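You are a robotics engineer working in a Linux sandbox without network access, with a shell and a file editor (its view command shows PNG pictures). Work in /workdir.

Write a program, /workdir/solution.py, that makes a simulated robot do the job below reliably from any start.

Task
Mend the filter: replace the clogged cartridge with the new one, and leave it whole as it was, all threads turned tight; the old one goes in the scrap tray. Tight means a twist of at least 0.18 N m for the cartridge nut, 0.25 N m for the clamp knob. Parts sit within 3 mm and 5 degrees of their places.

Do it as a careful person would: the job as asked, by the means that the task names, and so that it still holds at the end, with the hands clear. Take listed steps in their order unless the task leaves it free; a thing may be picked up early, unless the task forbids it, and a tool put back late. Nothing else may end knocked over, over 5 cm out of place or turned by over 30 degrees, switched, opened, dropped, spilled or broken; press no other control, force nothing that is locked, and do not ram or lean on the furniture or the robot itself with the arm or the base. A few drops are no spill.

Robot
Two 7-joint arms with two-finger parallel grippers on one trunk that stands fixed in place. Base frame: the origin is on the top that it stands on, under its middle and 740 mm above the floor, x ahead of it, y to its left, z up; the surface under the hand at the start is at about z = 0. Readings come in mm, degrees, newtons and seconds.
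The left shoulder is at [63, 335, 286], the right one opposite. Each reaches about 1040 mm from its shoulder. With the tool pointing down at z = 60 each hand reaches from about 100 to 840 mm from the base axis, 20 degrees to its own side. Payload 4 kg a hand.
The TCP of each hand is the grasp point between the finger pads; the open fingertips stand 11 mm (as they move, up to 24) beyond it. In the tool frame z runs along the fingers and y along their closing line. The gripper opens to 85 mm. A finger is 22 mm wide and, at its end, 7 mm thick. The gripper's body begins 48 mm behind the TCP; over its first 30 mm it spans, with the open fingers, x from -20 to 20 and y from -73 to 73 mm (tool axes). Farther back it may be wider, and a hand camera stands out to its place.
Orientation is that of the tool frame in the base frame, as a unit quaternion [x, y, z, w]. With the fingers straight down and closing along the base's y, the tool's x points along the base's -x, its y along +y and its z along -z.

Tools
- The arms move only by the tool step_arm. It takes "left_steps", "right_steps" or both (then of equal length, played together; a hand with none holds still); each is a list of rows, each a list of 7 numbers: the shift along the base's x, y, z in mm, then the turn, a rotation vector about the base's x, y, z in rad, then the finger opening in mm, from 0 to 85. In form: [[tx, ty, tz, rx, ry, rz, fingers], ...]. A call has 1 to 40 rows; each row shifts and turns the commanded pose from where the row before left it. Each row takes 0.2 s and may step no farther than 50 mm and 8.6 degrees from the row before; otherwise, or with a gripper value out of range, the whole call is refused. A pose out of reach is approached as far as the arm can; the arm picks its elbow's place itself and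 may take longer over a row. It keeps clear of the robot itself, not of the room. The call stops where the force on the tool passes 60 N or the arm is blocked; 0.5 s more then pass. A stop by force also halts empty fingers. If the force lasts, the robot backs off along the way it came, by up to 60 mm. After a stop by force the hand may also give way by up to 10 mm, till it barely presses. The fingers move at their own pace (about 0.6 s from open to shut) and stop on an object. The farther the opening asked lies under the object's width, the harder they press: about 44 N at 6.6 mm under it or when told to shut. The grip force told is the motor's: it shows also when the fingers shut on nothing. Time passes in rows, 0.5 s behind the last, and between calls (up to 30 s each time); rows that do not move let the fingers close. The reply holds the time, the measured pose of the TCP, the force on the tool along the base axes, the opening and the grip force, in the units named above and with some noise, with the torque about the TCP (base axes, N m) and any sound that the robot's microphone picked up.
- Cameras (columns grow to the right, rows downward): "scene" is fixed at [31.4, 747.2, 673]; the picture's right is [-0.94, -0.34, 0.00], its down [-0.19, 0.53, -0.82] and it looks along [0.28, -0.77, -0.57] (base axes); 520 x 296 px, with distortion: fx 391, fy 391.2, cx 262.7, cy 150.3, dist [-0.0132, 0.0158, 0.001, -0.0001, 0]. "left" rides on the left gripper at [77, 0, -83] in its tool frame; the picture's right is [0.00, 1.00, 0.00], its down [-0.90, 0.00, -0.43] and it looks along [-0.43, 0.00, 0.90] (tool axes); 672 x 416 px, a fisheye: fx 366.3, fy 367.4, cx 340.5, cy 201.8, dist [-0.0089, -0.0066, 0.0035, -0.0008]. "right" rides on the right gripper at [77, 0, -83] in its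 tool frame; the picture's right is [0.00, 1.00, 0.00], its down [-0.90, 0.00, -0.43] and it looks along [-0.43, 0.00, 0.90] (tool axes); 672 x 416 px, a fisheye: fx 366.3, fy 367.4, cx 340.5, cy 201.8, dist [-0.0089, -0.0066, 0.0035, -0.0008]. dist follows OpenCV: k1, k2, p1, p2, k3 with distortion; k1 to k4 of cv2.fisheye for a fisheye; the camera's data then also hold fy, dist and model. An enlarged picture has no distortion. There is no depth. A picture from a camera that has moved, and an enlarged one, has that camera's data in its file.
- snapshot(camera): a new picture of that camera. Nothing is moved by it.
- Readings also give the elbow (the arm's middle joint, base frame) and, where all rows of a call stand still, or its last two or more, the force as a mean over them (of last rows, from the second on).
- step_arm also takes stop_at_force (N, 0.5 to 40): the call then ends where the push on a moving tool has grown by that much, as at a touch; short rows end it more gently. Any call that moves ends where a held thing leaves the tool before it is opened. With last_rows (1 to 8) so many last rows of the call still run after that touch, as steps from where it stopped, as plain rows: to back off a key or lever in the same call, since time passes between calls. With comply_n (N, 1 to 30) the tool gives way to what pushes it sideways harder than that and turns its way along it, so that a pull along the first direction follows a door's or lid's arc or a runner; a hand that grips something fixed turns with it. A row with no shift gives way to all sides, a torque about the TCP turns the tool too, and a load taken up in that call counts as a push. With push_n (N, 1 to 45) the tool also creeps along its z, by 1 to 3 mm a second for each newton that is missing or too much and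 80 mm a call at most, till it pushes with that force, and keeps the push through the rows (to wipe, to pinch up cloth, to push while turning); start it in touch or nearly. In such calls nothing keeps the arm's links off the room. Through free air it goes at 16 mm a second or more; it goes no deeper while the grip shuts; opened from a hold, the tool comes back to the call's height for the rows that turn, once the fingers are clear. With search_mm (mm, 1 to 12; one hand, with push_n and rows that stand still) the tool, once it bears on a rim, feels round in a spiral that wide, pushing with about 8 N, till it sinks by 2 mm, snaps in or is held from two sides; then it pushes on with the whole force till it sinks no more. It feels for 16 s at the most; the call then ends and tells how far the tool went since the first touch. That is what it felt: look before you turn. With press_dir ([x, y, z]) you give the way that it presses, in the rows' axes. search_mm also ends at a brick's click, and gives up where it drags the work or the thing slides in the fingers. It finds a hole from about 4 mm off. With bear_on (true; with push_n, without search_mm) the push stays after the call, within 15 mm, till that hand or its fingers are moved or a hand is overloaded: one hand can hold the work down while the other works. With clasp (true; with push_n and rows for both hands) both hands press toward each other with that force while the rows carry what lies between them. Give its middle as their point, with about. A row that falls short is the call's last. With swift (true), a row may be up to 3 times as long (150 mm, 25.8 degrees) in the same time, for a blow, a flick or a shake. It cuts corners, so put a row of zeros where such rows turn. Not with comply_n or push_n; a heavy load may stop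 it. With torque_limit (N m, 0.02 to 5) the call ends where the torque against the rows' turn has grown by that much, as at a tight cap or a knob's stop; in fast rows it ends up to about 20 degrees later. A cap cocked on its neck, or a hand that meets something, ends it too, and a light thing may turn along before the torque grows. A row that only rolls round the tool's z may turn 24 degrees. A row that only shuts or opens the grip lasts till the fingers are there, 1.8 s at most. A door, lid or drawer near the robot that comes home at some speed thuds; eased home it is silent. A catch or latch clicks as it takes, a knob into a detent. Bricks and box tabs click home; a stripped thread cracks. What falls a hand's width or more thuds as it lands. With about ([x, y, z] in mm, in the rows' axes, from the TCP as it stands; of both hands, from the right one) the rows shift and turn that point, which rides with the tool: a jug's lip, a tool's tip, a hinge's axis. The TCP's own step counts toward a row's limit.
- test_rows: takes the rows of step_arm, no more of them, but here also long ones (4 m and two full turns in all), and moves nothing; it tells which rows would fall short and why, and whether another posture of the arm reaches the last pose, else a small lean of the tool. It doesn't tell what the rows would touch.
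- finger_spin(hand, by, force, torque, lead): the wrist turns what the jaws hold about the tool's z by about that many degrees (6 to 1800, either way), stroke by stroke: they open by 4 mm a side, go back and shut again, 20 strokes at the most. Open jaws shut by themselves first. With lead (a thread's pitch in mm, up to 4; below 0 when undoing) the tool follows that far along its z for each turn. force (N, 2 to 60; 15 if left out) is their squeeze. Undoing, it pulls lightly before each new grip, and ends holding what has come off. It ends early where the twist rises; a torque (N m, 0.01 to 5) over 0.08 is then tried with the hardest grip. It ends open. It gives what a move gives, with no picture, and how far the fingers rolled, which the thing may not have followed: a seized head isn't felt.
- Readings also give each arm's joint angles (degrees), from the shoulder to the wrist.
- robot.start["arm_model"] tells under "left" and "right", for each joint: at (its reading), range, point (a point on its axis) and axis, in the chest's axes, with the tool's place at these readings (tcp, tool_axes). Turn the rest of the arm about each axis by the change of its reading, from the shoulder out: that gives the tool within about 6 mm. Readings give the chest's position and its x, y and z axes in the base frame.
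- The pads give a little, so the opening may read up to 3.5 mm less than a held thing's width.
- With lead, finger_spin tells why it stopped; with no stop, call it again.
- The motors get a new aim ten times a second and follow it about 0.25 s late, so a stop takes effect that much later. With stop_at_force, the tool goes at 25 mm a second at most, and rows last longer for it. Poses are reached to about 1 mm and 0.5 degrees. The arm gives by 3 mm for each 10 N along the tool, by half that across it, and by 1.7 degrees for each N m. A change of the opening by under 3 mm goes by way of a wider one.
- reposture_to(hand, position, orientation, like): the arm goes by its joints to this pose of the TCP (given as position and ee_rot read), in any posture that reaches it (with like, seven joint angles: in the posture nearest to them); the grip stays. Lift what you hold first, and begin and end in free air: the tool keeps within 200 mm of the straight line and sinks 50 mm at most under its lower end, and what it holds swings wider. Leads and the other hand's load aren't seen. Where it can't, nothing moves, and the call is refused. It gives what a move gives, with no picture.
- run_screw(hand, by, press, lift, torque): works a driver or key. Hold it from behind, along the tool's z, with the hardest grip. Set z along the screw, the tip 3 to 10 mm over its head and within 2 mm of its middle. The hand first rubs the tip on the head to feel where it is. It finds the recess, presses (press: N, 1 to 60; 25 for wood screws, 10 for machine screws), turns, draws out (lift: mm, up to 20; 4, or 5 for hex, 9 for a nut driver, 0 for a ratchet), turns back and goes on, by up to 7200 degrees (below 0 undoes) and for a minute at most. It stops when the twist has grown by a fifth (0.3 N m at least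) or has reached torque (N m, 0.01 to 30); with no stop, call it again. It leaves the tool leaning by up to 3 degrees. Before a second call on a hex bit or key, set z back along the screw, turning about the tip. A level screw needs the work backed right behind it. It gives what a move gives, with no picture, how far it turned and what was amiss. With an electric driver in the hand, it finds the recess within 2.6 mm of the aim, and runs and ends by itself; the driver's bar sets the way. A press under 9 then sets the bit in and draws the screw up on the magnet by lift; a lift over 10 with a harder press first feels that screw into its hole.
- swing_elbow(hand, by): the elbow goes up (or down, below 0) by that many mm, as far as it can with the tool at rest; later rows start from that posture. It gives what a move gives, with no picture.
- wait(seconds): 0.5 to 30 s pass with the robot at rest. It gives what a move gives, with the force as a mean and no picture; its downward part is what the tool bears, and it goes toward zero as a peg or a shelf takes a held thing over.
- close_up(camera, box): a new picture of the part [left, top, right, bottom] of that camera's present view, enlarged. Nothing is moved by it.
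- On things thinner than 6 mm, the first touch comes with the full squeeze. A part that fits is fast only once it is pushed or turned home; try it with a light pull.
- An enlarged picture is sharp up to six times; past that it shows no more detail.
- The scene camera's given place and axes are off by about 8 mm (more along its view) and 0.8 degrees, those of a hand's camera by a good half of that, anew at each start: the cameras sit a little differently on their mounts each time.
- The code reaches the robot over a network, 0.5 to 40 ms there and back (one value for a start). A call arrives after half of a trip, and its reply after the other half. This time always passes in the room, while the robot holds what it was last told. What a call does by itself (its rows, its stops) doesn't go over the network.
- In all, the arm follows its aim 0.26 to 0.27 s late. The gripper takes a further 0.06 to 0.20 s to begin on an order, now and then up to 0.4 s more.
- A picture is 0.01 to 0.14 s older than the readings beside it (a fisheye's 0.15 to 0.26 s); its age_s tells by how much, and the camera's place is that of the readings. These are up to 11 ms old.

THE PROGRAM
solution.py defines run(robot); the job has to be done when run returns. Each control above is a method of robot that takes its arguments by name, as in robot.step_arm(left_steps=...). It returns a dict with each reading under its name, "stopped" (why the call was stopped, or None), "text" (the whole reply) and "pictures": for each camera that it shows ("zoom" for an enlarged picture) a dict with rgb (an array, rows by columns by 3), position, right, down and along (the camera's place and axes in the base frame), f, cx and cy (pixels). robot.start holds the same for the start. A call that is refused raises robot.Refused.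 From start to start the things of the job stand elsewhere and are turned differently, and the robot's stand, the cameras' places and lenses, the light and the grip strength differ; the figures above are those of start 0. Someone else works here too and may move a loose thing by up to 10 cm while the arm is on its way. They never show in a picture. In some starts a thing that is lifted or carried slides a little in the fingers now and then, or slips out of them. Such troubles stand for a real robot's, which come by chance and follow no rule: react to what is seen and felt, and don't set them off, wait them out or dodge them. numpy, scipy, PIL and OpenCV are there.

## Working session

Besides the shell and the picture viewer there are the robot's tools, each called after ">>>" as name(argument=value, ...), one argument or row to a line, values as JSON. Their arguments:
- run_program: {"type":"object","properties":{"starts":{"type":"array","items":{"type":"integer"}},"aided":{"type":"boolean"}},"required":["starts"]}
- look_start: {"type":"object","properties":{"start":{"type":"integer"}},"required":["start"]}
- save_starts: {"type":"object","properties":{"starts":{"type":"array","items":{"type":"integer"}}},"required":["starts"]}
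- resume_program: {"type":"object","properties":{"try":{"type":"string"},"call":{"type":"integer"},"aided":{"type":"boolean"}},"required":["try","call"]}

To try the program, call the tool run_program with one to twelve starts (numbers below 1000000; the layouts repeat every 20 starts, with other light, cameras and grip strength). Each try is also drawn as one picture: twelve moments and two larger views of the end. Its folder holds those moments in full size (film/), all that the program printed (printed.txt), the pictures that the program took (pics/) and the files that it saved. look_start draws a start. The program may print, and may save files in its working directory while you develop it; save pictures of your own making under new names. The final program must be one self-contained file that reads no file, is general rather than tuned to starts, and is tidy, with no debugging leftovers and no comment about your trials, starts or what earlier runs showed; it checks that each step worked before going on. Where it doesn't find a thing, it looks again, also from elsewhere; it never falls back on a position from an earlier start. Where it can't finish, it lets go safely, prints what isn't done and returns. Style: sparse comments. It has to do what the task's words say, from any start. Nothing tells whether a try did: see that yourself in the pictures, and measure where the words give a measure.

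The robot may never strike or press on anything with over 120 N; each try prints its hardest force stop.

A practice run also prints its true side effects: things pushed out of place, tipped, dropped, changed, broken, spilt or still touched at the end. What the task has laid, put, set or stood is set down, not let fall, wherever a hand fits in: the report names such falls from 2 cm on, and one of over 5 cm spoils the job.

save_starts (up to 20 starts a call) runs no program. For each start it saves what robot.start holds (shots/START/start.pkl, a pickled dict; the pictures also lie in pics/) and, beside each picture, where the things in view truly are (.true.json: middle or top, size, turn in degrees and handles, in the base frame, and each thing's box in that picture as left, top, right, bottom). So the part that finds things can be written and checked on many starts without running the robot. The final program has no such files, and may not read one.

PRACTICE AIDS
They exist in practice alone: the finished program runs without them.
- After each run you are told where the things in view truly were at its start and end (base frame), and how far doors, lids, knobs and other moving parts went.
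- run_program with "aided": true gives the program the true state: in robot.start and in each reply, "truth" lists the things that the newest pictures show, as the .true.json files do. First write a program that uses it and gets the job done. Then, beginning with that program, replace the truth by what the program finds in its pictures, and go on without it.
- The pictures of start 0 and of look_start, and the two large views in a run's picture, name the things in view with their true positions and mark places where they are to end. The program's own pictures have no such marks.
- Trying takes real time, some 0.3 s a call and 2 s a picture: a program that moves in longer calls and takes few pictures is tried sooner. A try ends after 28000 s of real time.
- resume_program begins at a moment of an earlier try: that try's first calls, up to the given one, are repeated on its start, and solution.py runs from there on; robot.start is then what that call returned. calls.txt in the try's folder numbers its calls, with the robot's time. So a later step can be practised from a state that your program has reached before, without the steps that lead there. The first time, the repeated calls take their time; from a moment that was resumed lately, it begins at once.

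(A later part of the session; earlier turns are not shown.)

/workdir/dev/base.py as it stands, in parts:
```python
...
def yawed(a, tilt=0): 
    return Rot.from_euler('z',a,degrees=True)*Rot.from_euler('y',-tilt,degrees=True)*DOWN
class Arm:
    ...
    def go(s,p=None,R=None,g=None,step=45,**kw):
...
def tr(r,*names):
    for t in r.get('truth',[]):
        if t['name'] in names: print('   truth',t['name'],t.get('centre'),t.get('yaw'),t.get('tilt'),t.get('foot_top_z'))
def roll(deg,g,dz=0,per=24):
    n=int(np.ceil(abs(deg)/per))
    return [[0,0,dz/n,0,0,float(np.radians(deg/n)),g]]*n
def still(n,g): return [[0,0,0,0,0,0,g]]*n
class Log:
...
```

View /workdir/view/a.png

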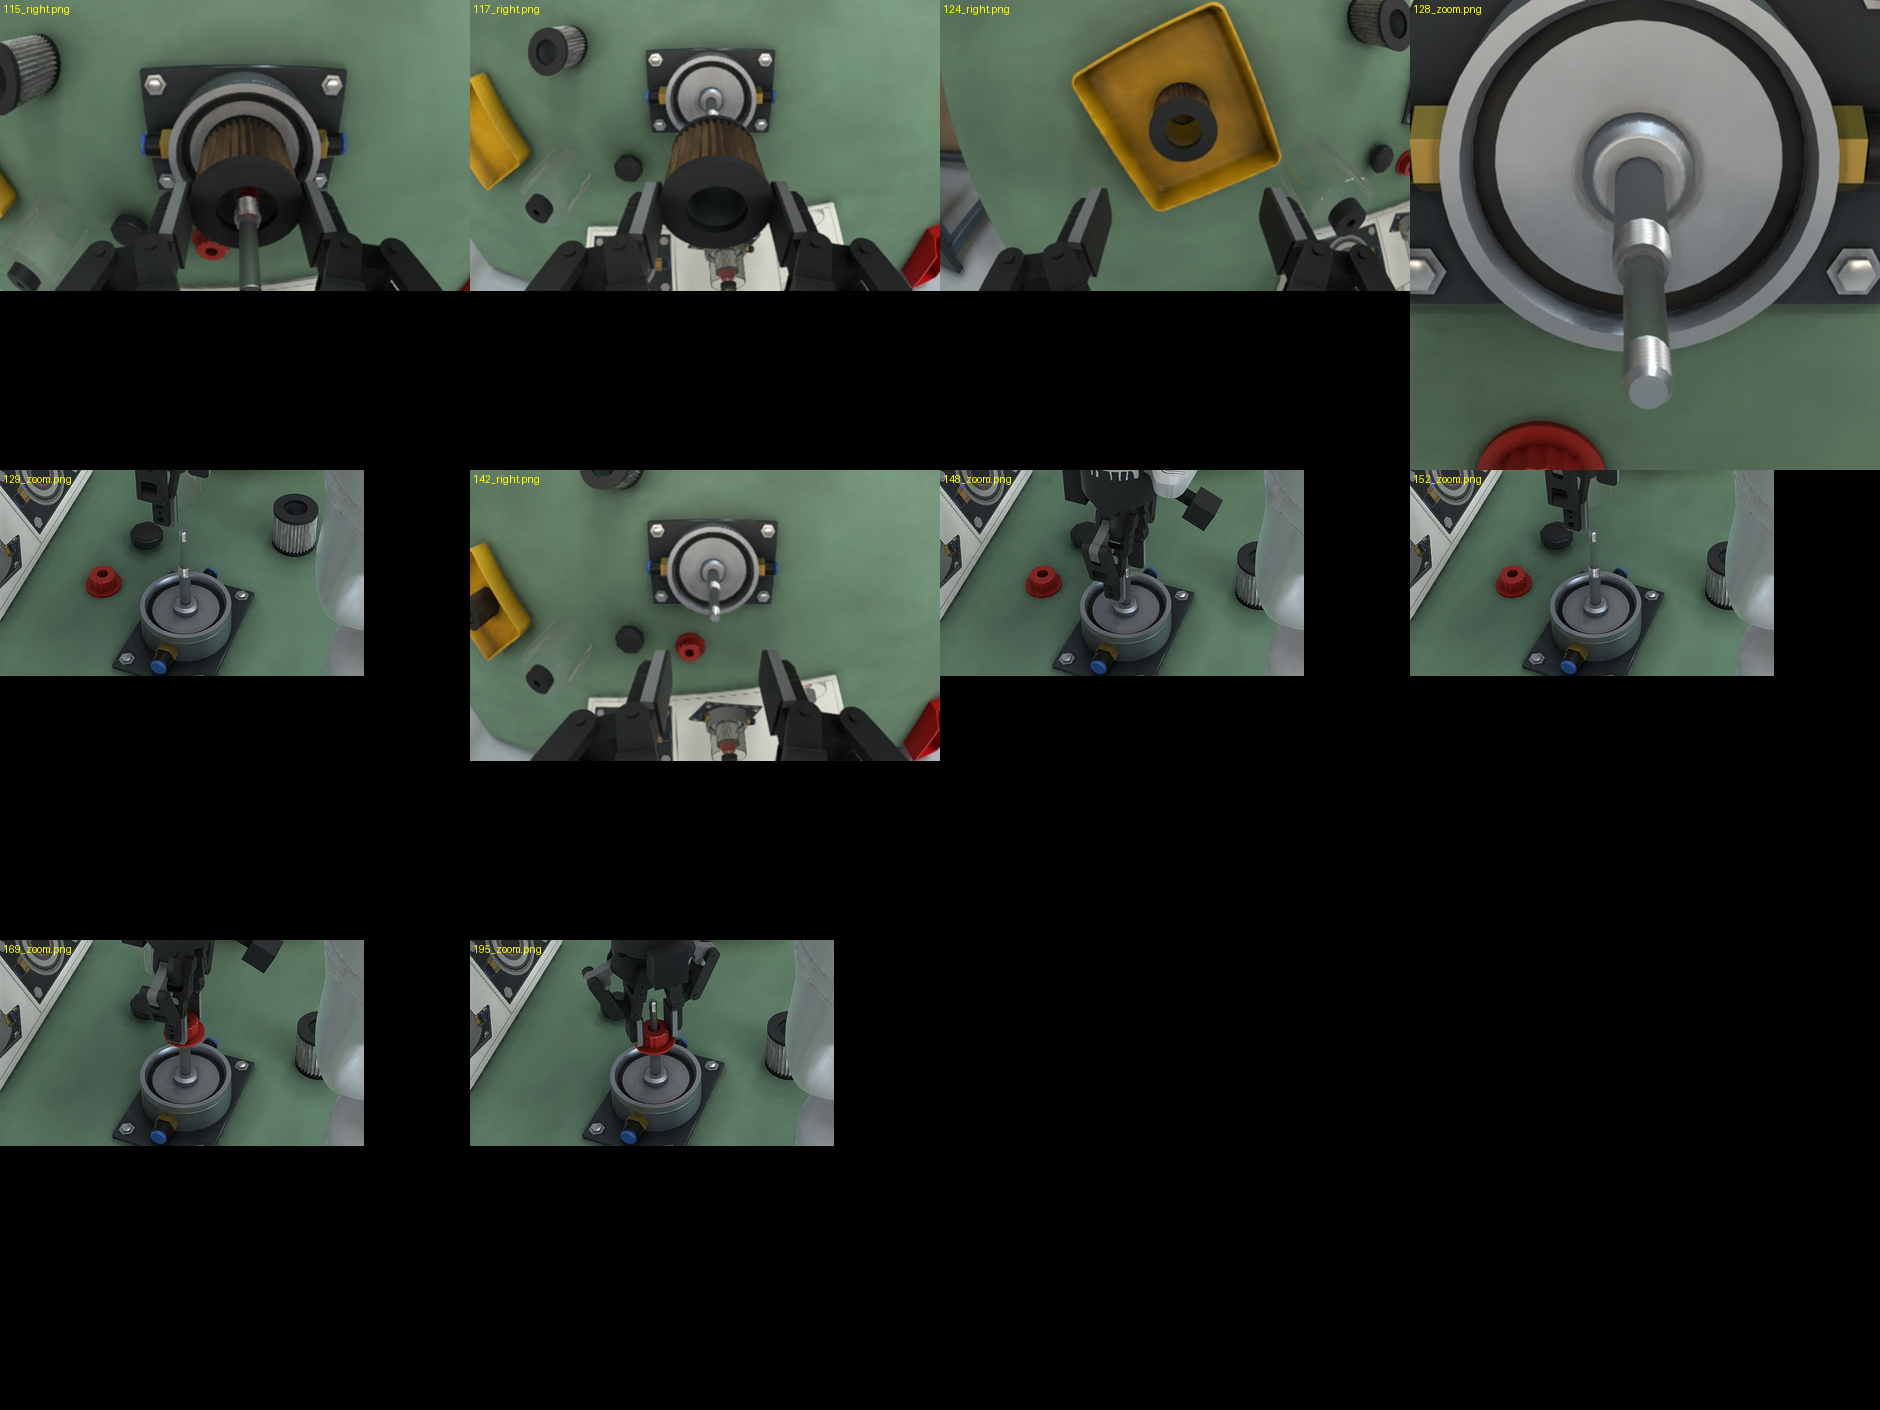

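```bash
cd /workdir; tail -2 runs/008_start0/calls.txt; cat dev/base.py > solution.py; cat >> solution.py <<'E'
def run(robot):
    robot=Log(robot)
    S=lambda rows,**k: robot.step_arm(right_steps=rows,**k)
    r=S(still(2,42)+roll(200,42)); r=S(still(1,0))
    for i in range(26):
        r=S(roll(-5,0,0)+still(1,0)); tr(r,'cartridge nut')
    r=S(still(2,42))
E
```

```text
169 472.3 s step_arm
170 472.4 s close_up
```

>>> resume_program(
  try="008_start0",
  call=170,
  aided=true,
)

```text
start 0: the program ran to its end; ended at 502 s after 29 calls; force stops 0; side effects: none; picture: runs/009_start0/film.png
truly, at the start (base frame, mm): new cartridge middle [217.0, 23.0, 28.0], turned 171.0 degrees; filter cover middle [285.0, 200.0, 85.0], turned -90.0 degrees; cartridge nut middle [285.0, 200.0, 98.0], turned -90.0 degrees; clamp knob middle [285.0, 200.0, 147.0], turned -90.0 degrees; clogged cartridge middle [285.0, 200.0, 62.0], turned -90.0 degrees; scrap top [328.0, -177.0, 4.0], turned -64.0 degrees; scrap tray middle [328.0, -177.0, 20.0], turned -64.0 degrees; leaflet middle [583.0, 206.0, 133.0], turned -83.0 degrees
truly, at the end (base frame, mm): new cartridge middle [166.0, 96.0, 28.0], turned 172.0 degrees; filter cover middle [400.0, -20.0, 51.0], turned -90.0 degrees; cartridge nut middle [285.0, 200.0, 98.0], turned -92.0 degrees; clamp knob middle [384.0, 90.0, 11.0], turned -134.0 degrees; clogged cartridge middle [328.0, -177.0, 32.0], turned -90.0 degrees; scrap top [328.0, -177.0, 4.0], turned -64.0 degrees; leaflet middle [583.0, 206.0, 133.0], turned -83.0 degrees; scrap tray middle [328.0, -177.0, 20.0], turned -64.0 degrees
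 p [284.9, 200.6, 117.5] yaw -95.3 F [0.2, 0.9, -0.7] T [-0.01, -0.06, 0.39] w 30.0 gf 44.0 j7 -7.4 ['right roll: [220.0, -200.0]']
   truth cartridge nut [285.0, 200.0, 98.0] -92.0 0 [89.0, 107.0]
19 step_a r 492.6 p [284.9, 200.5, 117.5] yaw -100.3 F [-0.4, 1.1, -0.5] T [0.01, 0.01, 0.23] w 29.5 gf 44.1 j7 -11.8 ['right roll: [220.0, -200.0]']
   truth cartridge nut [285.0, 200.0, 98.0] -92.0 0 [89.0, 107.0]
20 step_a r 493.6 p [285.0, 200.5, 117.5] yaw -105.4 F [0.5, 0.0, 0.2] T [0.02, 0.01, 0.33] w 29.5 gf 43.9 j7 -16.2 ['right roll: [210.0, -210.0]']
   truth cartridge nut [285.0, 200.0, 98.0] -92.0 0 [89.0, 107.0]
21 step_a r 494.5 p [285.0, 200.7, 117.5] yaw -109.7 F [0.3, 0.0, 1.1] T [0.02, 0.01, 0.67] w 29.5 gf 43.6 j7 -20.1 ['right roll: [210.0, -210.0]']
   truth cartridge nut [285.0, 200.0, 98.0] -92.0 0 [89.0, 107.0]
22 step_a r 495.4 p [284.7, 200.1, 117.4] yaw -114.9 F [1.9, -1.8, 0.8] T [0.04, -0.02, 0.61] w 29.7 gf 43.8 j7 -24.6 ['right roll: [200.0, -220.0]']
   truth cartridge nut [285.0, 200.0, 98.0] -92.0 0 [89.0, 107.0]
23 step_a r 496.4 p [284.8, 200.2, 117.4] yaw -119.7 F [1.5, -0.2, 0.6] T [-0.01, 0.02, 0.5] w 30.0 gf 43.4 j7 -28.9 ['right roll: [200.0, -220.0]']
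   truth cartridge nut [285.0, 200.0, 98.0] -92.0 0 [89.0, 107.0]
24 step_a r 497.3 p [284.8, 200.2, 117.4] yaw -125.2 F [0.9, -0.5, -0.3] T [0.01, -0.01, 0.4] w 30.0 gf 43.8 j7 -33.5 ['right roll: [190.0, -230.0]']
   truth cartridge nut [285.0, 200.0, 98.0] -92.0 0 [89.0, 107.0]
25 step_a r 498.3 p [284.8, 200.2, 117.3] yaw -130.4 F [0.3, 0.3, -0.8] T [0.0, 0.02, 0.25] w 29.7 gf 43.8 j7 -38.1 ['right roll: [190.0, -230.0]']
   truth cartridge nut [285.0, 200.0, 98.0] -92.0 0 [89.0, 107.0]
26 step_a r 499.2 p [284.8, 200.2, 117.3] yaw -135.3 F [0.1, 0.5, 0.7] T [-0.01, -0.03, 0.3] w 29.3 gf 44.0 j7 -42.2 ['right roll: [180.0, -240.0]']
   truth cartridge nut [285.0, 200.0, 98.0] -92.0 0 [89.0, 107.0]
27 step_a r 500.1 p [284.7, 200.2, 117.3] yaw -139.8 F [0.9, -0.5, -0.7] T [0.08, 0.0, 0.6] w 29.3 gf 43.5 j7 -46.8 ['right roll: [180.0, -240.0]']
   truth cartridge nut [285.0, 200.0, 98.0] -92.0 0 [89.0, 107.0]
28 step_a r 501.1 p [284.7, 200.1, 117.3] yaw -144.7 F [0.8, 0.3, 0.0] T [0.01, 0.01, 0.6] w 29.7 gf 43.8 j7 -51.1 ['right roll: [170.0, -250.0]']
   truth cartridge nut [285.0, 200.0, 98.0] -92.0 0 [89.0, 107.0]
29 step_a r 502.2 p [284.7, 200.1, 117.3] yaw -145.7 F [-0.22, -0.33, -0.04] T [0.01, -0.01, -0.01] w 42.5 gf 0.1 j7 -52.0 ['right roll: [170.0, -250.0]']
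```

```bash
cd /workdir; cat runs/009*/printed.txt | cut -c1-210 | sed 's/step_a r//; s/.right roll[^]]*]//'
```

```text
1  475.4 p [284.7, 199.8, 118.2] yaw -15.9 F [1.2, 0.8, -0.4] T [0.0, -0.03, -0.02] w 42.0 gf 0.1 j7 64.1 [']
2  476.6 p [284.6, 200.2, 118.1] yaw -15.9 F [0.21, 0.82, 0.05] T [0.02, -0.02, 0.0] w 29.6 gf 43.9 j7 64.1 [']
3  477.5 p [284.6, 200.3, 118.1] yaw -20.6 F [0.2, 0.2, -0.1] T [-0.05, -0.02, 0.22] w 29.6 gf 43.8 j7 59.9 [']
   truth cartridge nut [285.0, 200.0, 98.0] -86.0 0 [89.0, 107.0]
4  478.5 p [284.6, 200.3, 118.1] yaw -25.5 F [0.5, -0.1, -0.6] T [-0.01, -0.01, 0.2] w 29.6 gf 44.1 j7 55.4 [']
   truth cartridge nut [285.0, 200.0, 98.0] -91.0 0 [89.0, 107.0]
5  479.4 p [284.3, 200.6, 118.1] yaw -29.9 F [-1.0, 0.1, 1.2] T [-0.02, 0.01, 0.5] w 30.1 gf 44.0 j7 51.5 [']
   truth cartridge nut [285.0, 200.0, 98.0] -92.0 0 [89.0, 107.0]
6  480.4 p [284.4, 200.6, 118.0] yaw -35.5 F [0.6, -0.2, 2.3] T [0.03, 0.0, 0.39] w 30.1 gf 44.1 j7 46.5 [']
   truth cartridge nut [285.0, 200.0, 98.0] -92.0 0 [89.0, 107.0]
7  481.3 p [284.8, 200.4, 117.9] yaw -40.4 F [0.3, 1.4, 0.1] T [-0.02, 0.01, 0.26] w 29.4 gf 43.8 j7 42.1 [']
   truth cartridge nut [285.0, 200.0, 98.0] -92.0 0 [89.0, 107.0]
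8  482.2 p [284.4, 200.8, 117.9] yaw -45.3 F [0.0, 1.0, 1.0] T [-0.01, 0.01, 0.34] w 29.1 gf 44.1 j7 37.7 [']
   truth cartridge nut [285.0, 200.0, 98.0] -92.0 0 [89.0, 107.0]
9  483.2 p [284.6, 200.6, 117.9] yaw -49.5 F [0.5, -0.2, -0.1] T [0.0, 0.0, 0.61] w 29.1 gf 43.4 j7 33.9 [']
   truth cartridge nut [285.0, 200.0, 98.0] -92.0 0 [89.0, 107.0]
10  484.1 p [284.7, 200.7, 117.9] yaw -54.6 F [-0.1, 1.2, 0.0] T [0.0, 0.06, 0.62] w 29.6 gf 43.7 j7 29.0 [']
   truth cartridge nut [285.0, 200.0, 98.0] -92.0 0 [89.0, 107.0]
11  485.1 p [284.6, 200.9, 117.8] yaw -60.0 F [0.8, 0.2, 0.1] T [0.02, 0.02, 0.52] w 29.9 gf 43.3 j7 24.1 [']
   truth cartridge nut [285.0, 200.0, 98.0] -92.0 0 [89.0, 107.0]
12  486.0 p [284.6, 201.1, 117.9] yaw -65.3 F [1.5, 0.1, 0.0] T [0.02, -0.03, 0.43] w 29.9 gf 44.2 j7 19.6 [']
   truth cartridge nut [285.0, 200.0, 98.0] -92.0 0 [89.0, 107.0]
13  486.9 p [284.9, 200.2, 117.7] yaw -70.4 F [0.6, -0.3, 0.6] T [0.01, 0.02, 0.24] w 29.6 gf 43.9 j7 15.0 [']
   truth cartridge nut [285.0, 200.0, 98.0] -92.0 0 [89.0, 107.0]
14  487.9 p [284.8, 200.5, 117.7] yaw -75.2 F [-0.5, 0.4, -0.6] T [-0.02, 0.03, 0.33] w 29.4 gf 43.7 j7 10.8 [']
   truth cartridge nut [285.0, 200.0, 98.0] -92.0 0 [89.0, 107.0]
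15  488.8 p [284.8, 200.5, 117.7] yaw -79.7 F [-0.1, 1.3, -0.9] T [-0.01, 0.03, 0.6] w 29.4 gf 44.3 j7 6.8 [']
   truth cartridge nut [285.0, 200.0, 98.0] -92.0 0 [89.0, 107.0]
16  489.8 p [284.8, 200.7, 117.6] yaw -84.9 F [1.4, 1.0, -0.7] T [0.03, -0.01, 0.62] w 29.8 gf 44.1 j7 2.3 [']
   truth cartridge nut [285.0, 200.0, 98.0] -92.0 0 [89.0, 107.0]
17  490.7 p [284.9, 200.7, 117.6] yaw -90.2 F [1.3, 0.4, 0.6] T [-0.01, 0.03, 0.51] w 30.0 gf 43.7 j7 -2.4 [']
   truth cartridge nut [285.0, 200.0, 98.0] -92.0 0 [89.0, 107.0]
18  491.7 p [284.9, 200.6, 117.5] yaw -95.3 F [0.2, 0.9, -0.7] T [-0.01, -0.06, 0.39] w 30.0 gf 44.0 j7 -7.4 [']
   truth cartridge nut [285.0, 200.0, 98.0] -92.0 0 [89.0, 107.0]
19  492.6 p [284.9, 200.5, 117.5] yaw -100.3 F [-0.4, 1.1, -0.5] T [0.01, 0.01, 0.23] w 29.5 gf 44.1 j7 -11.8 [']
   truth cartridge nut [285.0, 200.0, 98.0] -92.0 0 [89.0, 107.0]
20  493.6 p [285.0, 200.5, 117.5] yaw -105.4 F [0.5, 0.0, 0.2] T [0.02, 0.01, 0.33] w 29.5 gf 43.9 j7 -16.2 [']
   truth cartridge nut [285.0, 200.0, 98.0] -92.0 0 [89.0, 107.0]
21  494.5 p [285.0, 200.7, 117.5] yaw -109.7 F [0.3, 0.0, 1.1] T [0.02, 0.01, 0.67] w 29.5 gf 43.6 j7 -20.1 [']
   truth cartridge nut [285.0, 200.0, 98.0] -92.0 0 [89.0, 107.0]
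22  495.4 p [284.7, 200.1, 117.4] yaw -114.9 F [1.9, -1.8, 0.8] T [0.04, -0.02, 0.61] w 29.7 gf 43.8 j7 -24.6 [']
   truth cartridge nut [285.0, 200.0, 98.0] -92.0 0 [89.0, 107.0]
23  496.4 p [284.8, 200.2, 117.4] yaw -119.7 F [1.5, -0.2, 0.6] T [-0.01, 0.02, 0.5] w 30.0 gf 43.4 j7 -28.9 [']
   truth cartridge nut [285.0, 200.0, 98.0] -92.0 0 [89.0, 107.0]
24  497.3 p [284.8, 200.2, 117.4] yaw -125.2 F [0.9, -0.5, -0.3] T [0.01, -0.01, 0.4] w 30.0 gf 43.8 j7 -33.5 [']
   truth cartridge nut [285.0, 200.0, 98.0] -92.0 0 [89.0, 107.0]
25  498.3 p [284.8, 200.2, 117.3] yaw -130.4 F [0.3, 0.3, -0.8] T [0.0, 0.02, 0.25] w 29.7 gf 43.8 j7 -38.1 [']
   truth cartridge nut [285.0, 200.0, 98.0] -92.0 0 [89.0, 107.0]
26  499.2 p [284.8, 200.2, 117.3] yaw -135.3 F [0.1, 0.5, 0.7] T [-0.01, -0.03, 0.3] w 29.3 gf 44.0 j7 -42.2 [']
   truth cartridge nut [285.0, 200.0, 98.0] -92.0 0 [89.0, 107.0]
27  500.1 p [284.7, 200.2, 117.3] yaw -139.8 F [0.9, -0.5, -0.7] T [0.08, 0.0, 0.6] w 29.3 gf 43.5 j7 -46.8 [']
   truth cartridge nut [285.0, 200.0, 98.0] -92.0 0 [89.0, 107.0]
28  501.1 p [284.7, 200.1, 117.3] yaw -144.7 F [0.8, 0.3, 0.0] T [0.01, 0.01, 0.6] w 29.7 gf 43.8 j7 -51.1 [']
   truth cartridge nut [285.0, 200.0, 98.0] -92.0 0 [89.0, 107.0]
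29  502.2 p [284.7, 200.1, 117.3] yaw -145.7 F [-0.22, -0.33, -0.04] T [0.01, -0.01, -0.01] w 42.5 gf 0.1 j7 -52.0 [']
```

```bash
cd /workdir; cat dev/base.py > solution.py; cat >> solution.py <<'E'
def cam_pose(c,yaw,tilt):
    R=yawed(yaw,tilt); return np.array(c,float)-R.apply([77,0,-83]),R
def box_at(pic0,R,p,X,half):
    cam=p+R.apply([77,0,-83]); d=R.inv().apply(np.array(X)-cam)
    v=np.array([d[1],d@[-.903,0,-.43],d@[-.43,0,.903]]); th=np.arctan2(np.hypot(*v[:2]),v[2]); u=v[:2]/np.hypot(*v[:2])*th*pic0['f']+[pic0['cx'],pic0['cy']]
    return [int(max(0,u[0]-half)),int(max(0,u[1]-half)),int(min(672,u[0]+half)),int(min(416,u[1]+half))]
def run(robot):
    robot=Log(robot); data=[]
    def keep(tag,r):
        pic=list(r['pictures'].values())[0]
        data.append(dict(tag=tag,pic=pic,p=a.last['right_position'],q=a.last['right_ee_rot'],truth=r.get('truth')))
    l=Arm(robot,'left'); a=Arm(robot,'right'); p0=robot.start['pictures']['right']
    l.go([300,580,430],yawed(-30))
    p,R=cam_pose([230,-30,520],0,-22); a.go(p,R); r=robot.snapshot(camera='right'); keep('survey',r)
    T={t['name']:t for t in r['truth']}
    p,R=cam_pose([220,150,470],0,-15); a.go(p,R); r=robot.snapshot(camera='right'); keep('survey',r)
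    T.update({t['name']:t for t in r['truth']})
    F=np.array(T['filter cover']['centre'][:2])
    a.go([*F,290],yawed(0)); keep('cal',robot.close_up(camera='right',box=box_at(p0,a.R,a.p,[*F,40],95)))
    a.go([*F,185],yawed(0)); keep('cal',robot.close_up(camera='right',box=box_at(p0,a.R,a.p,[*F,70],130)))
    for s in (1,-1):
        print(robot.test_rows(right_steps=[[0,0,-65,0,0,0,85]]+[[0,0,0,0,0,s*float(np.radians(15)),85]]*(8 if s>0 else 24))['text'][:0])
    for yaw in (-90,-180):
        a.go([*F,185],yawed(yaw)); keep('cal',robot.close_up(camera='right',box=box_at(p0,a.R,a.p,[*F,70],130)))
    a.go([*F,290],yawed(-180)); keep('cal',robot.close_up(camera='right',box=box_at(p0,a.R,a.p,[*F,40],95)))
    a.go([*F,290],yawed(-90))
    N=np.array(T['new cartridge']['centre'][:2])
    a.go([*N,250],yawed(-90)); keep('new',robot.snapshot(camera='right'))
    for s in (1,-1):
        robot.test_rows(right_steps=[[0,0,-186,0,0,0,85]]+[[0,0,0,0,0,s*float(np.radians(15)),85]]*12)
    pickle.dump(data,open('data.pkl','wb'))
E
```

```text
(no output)
```

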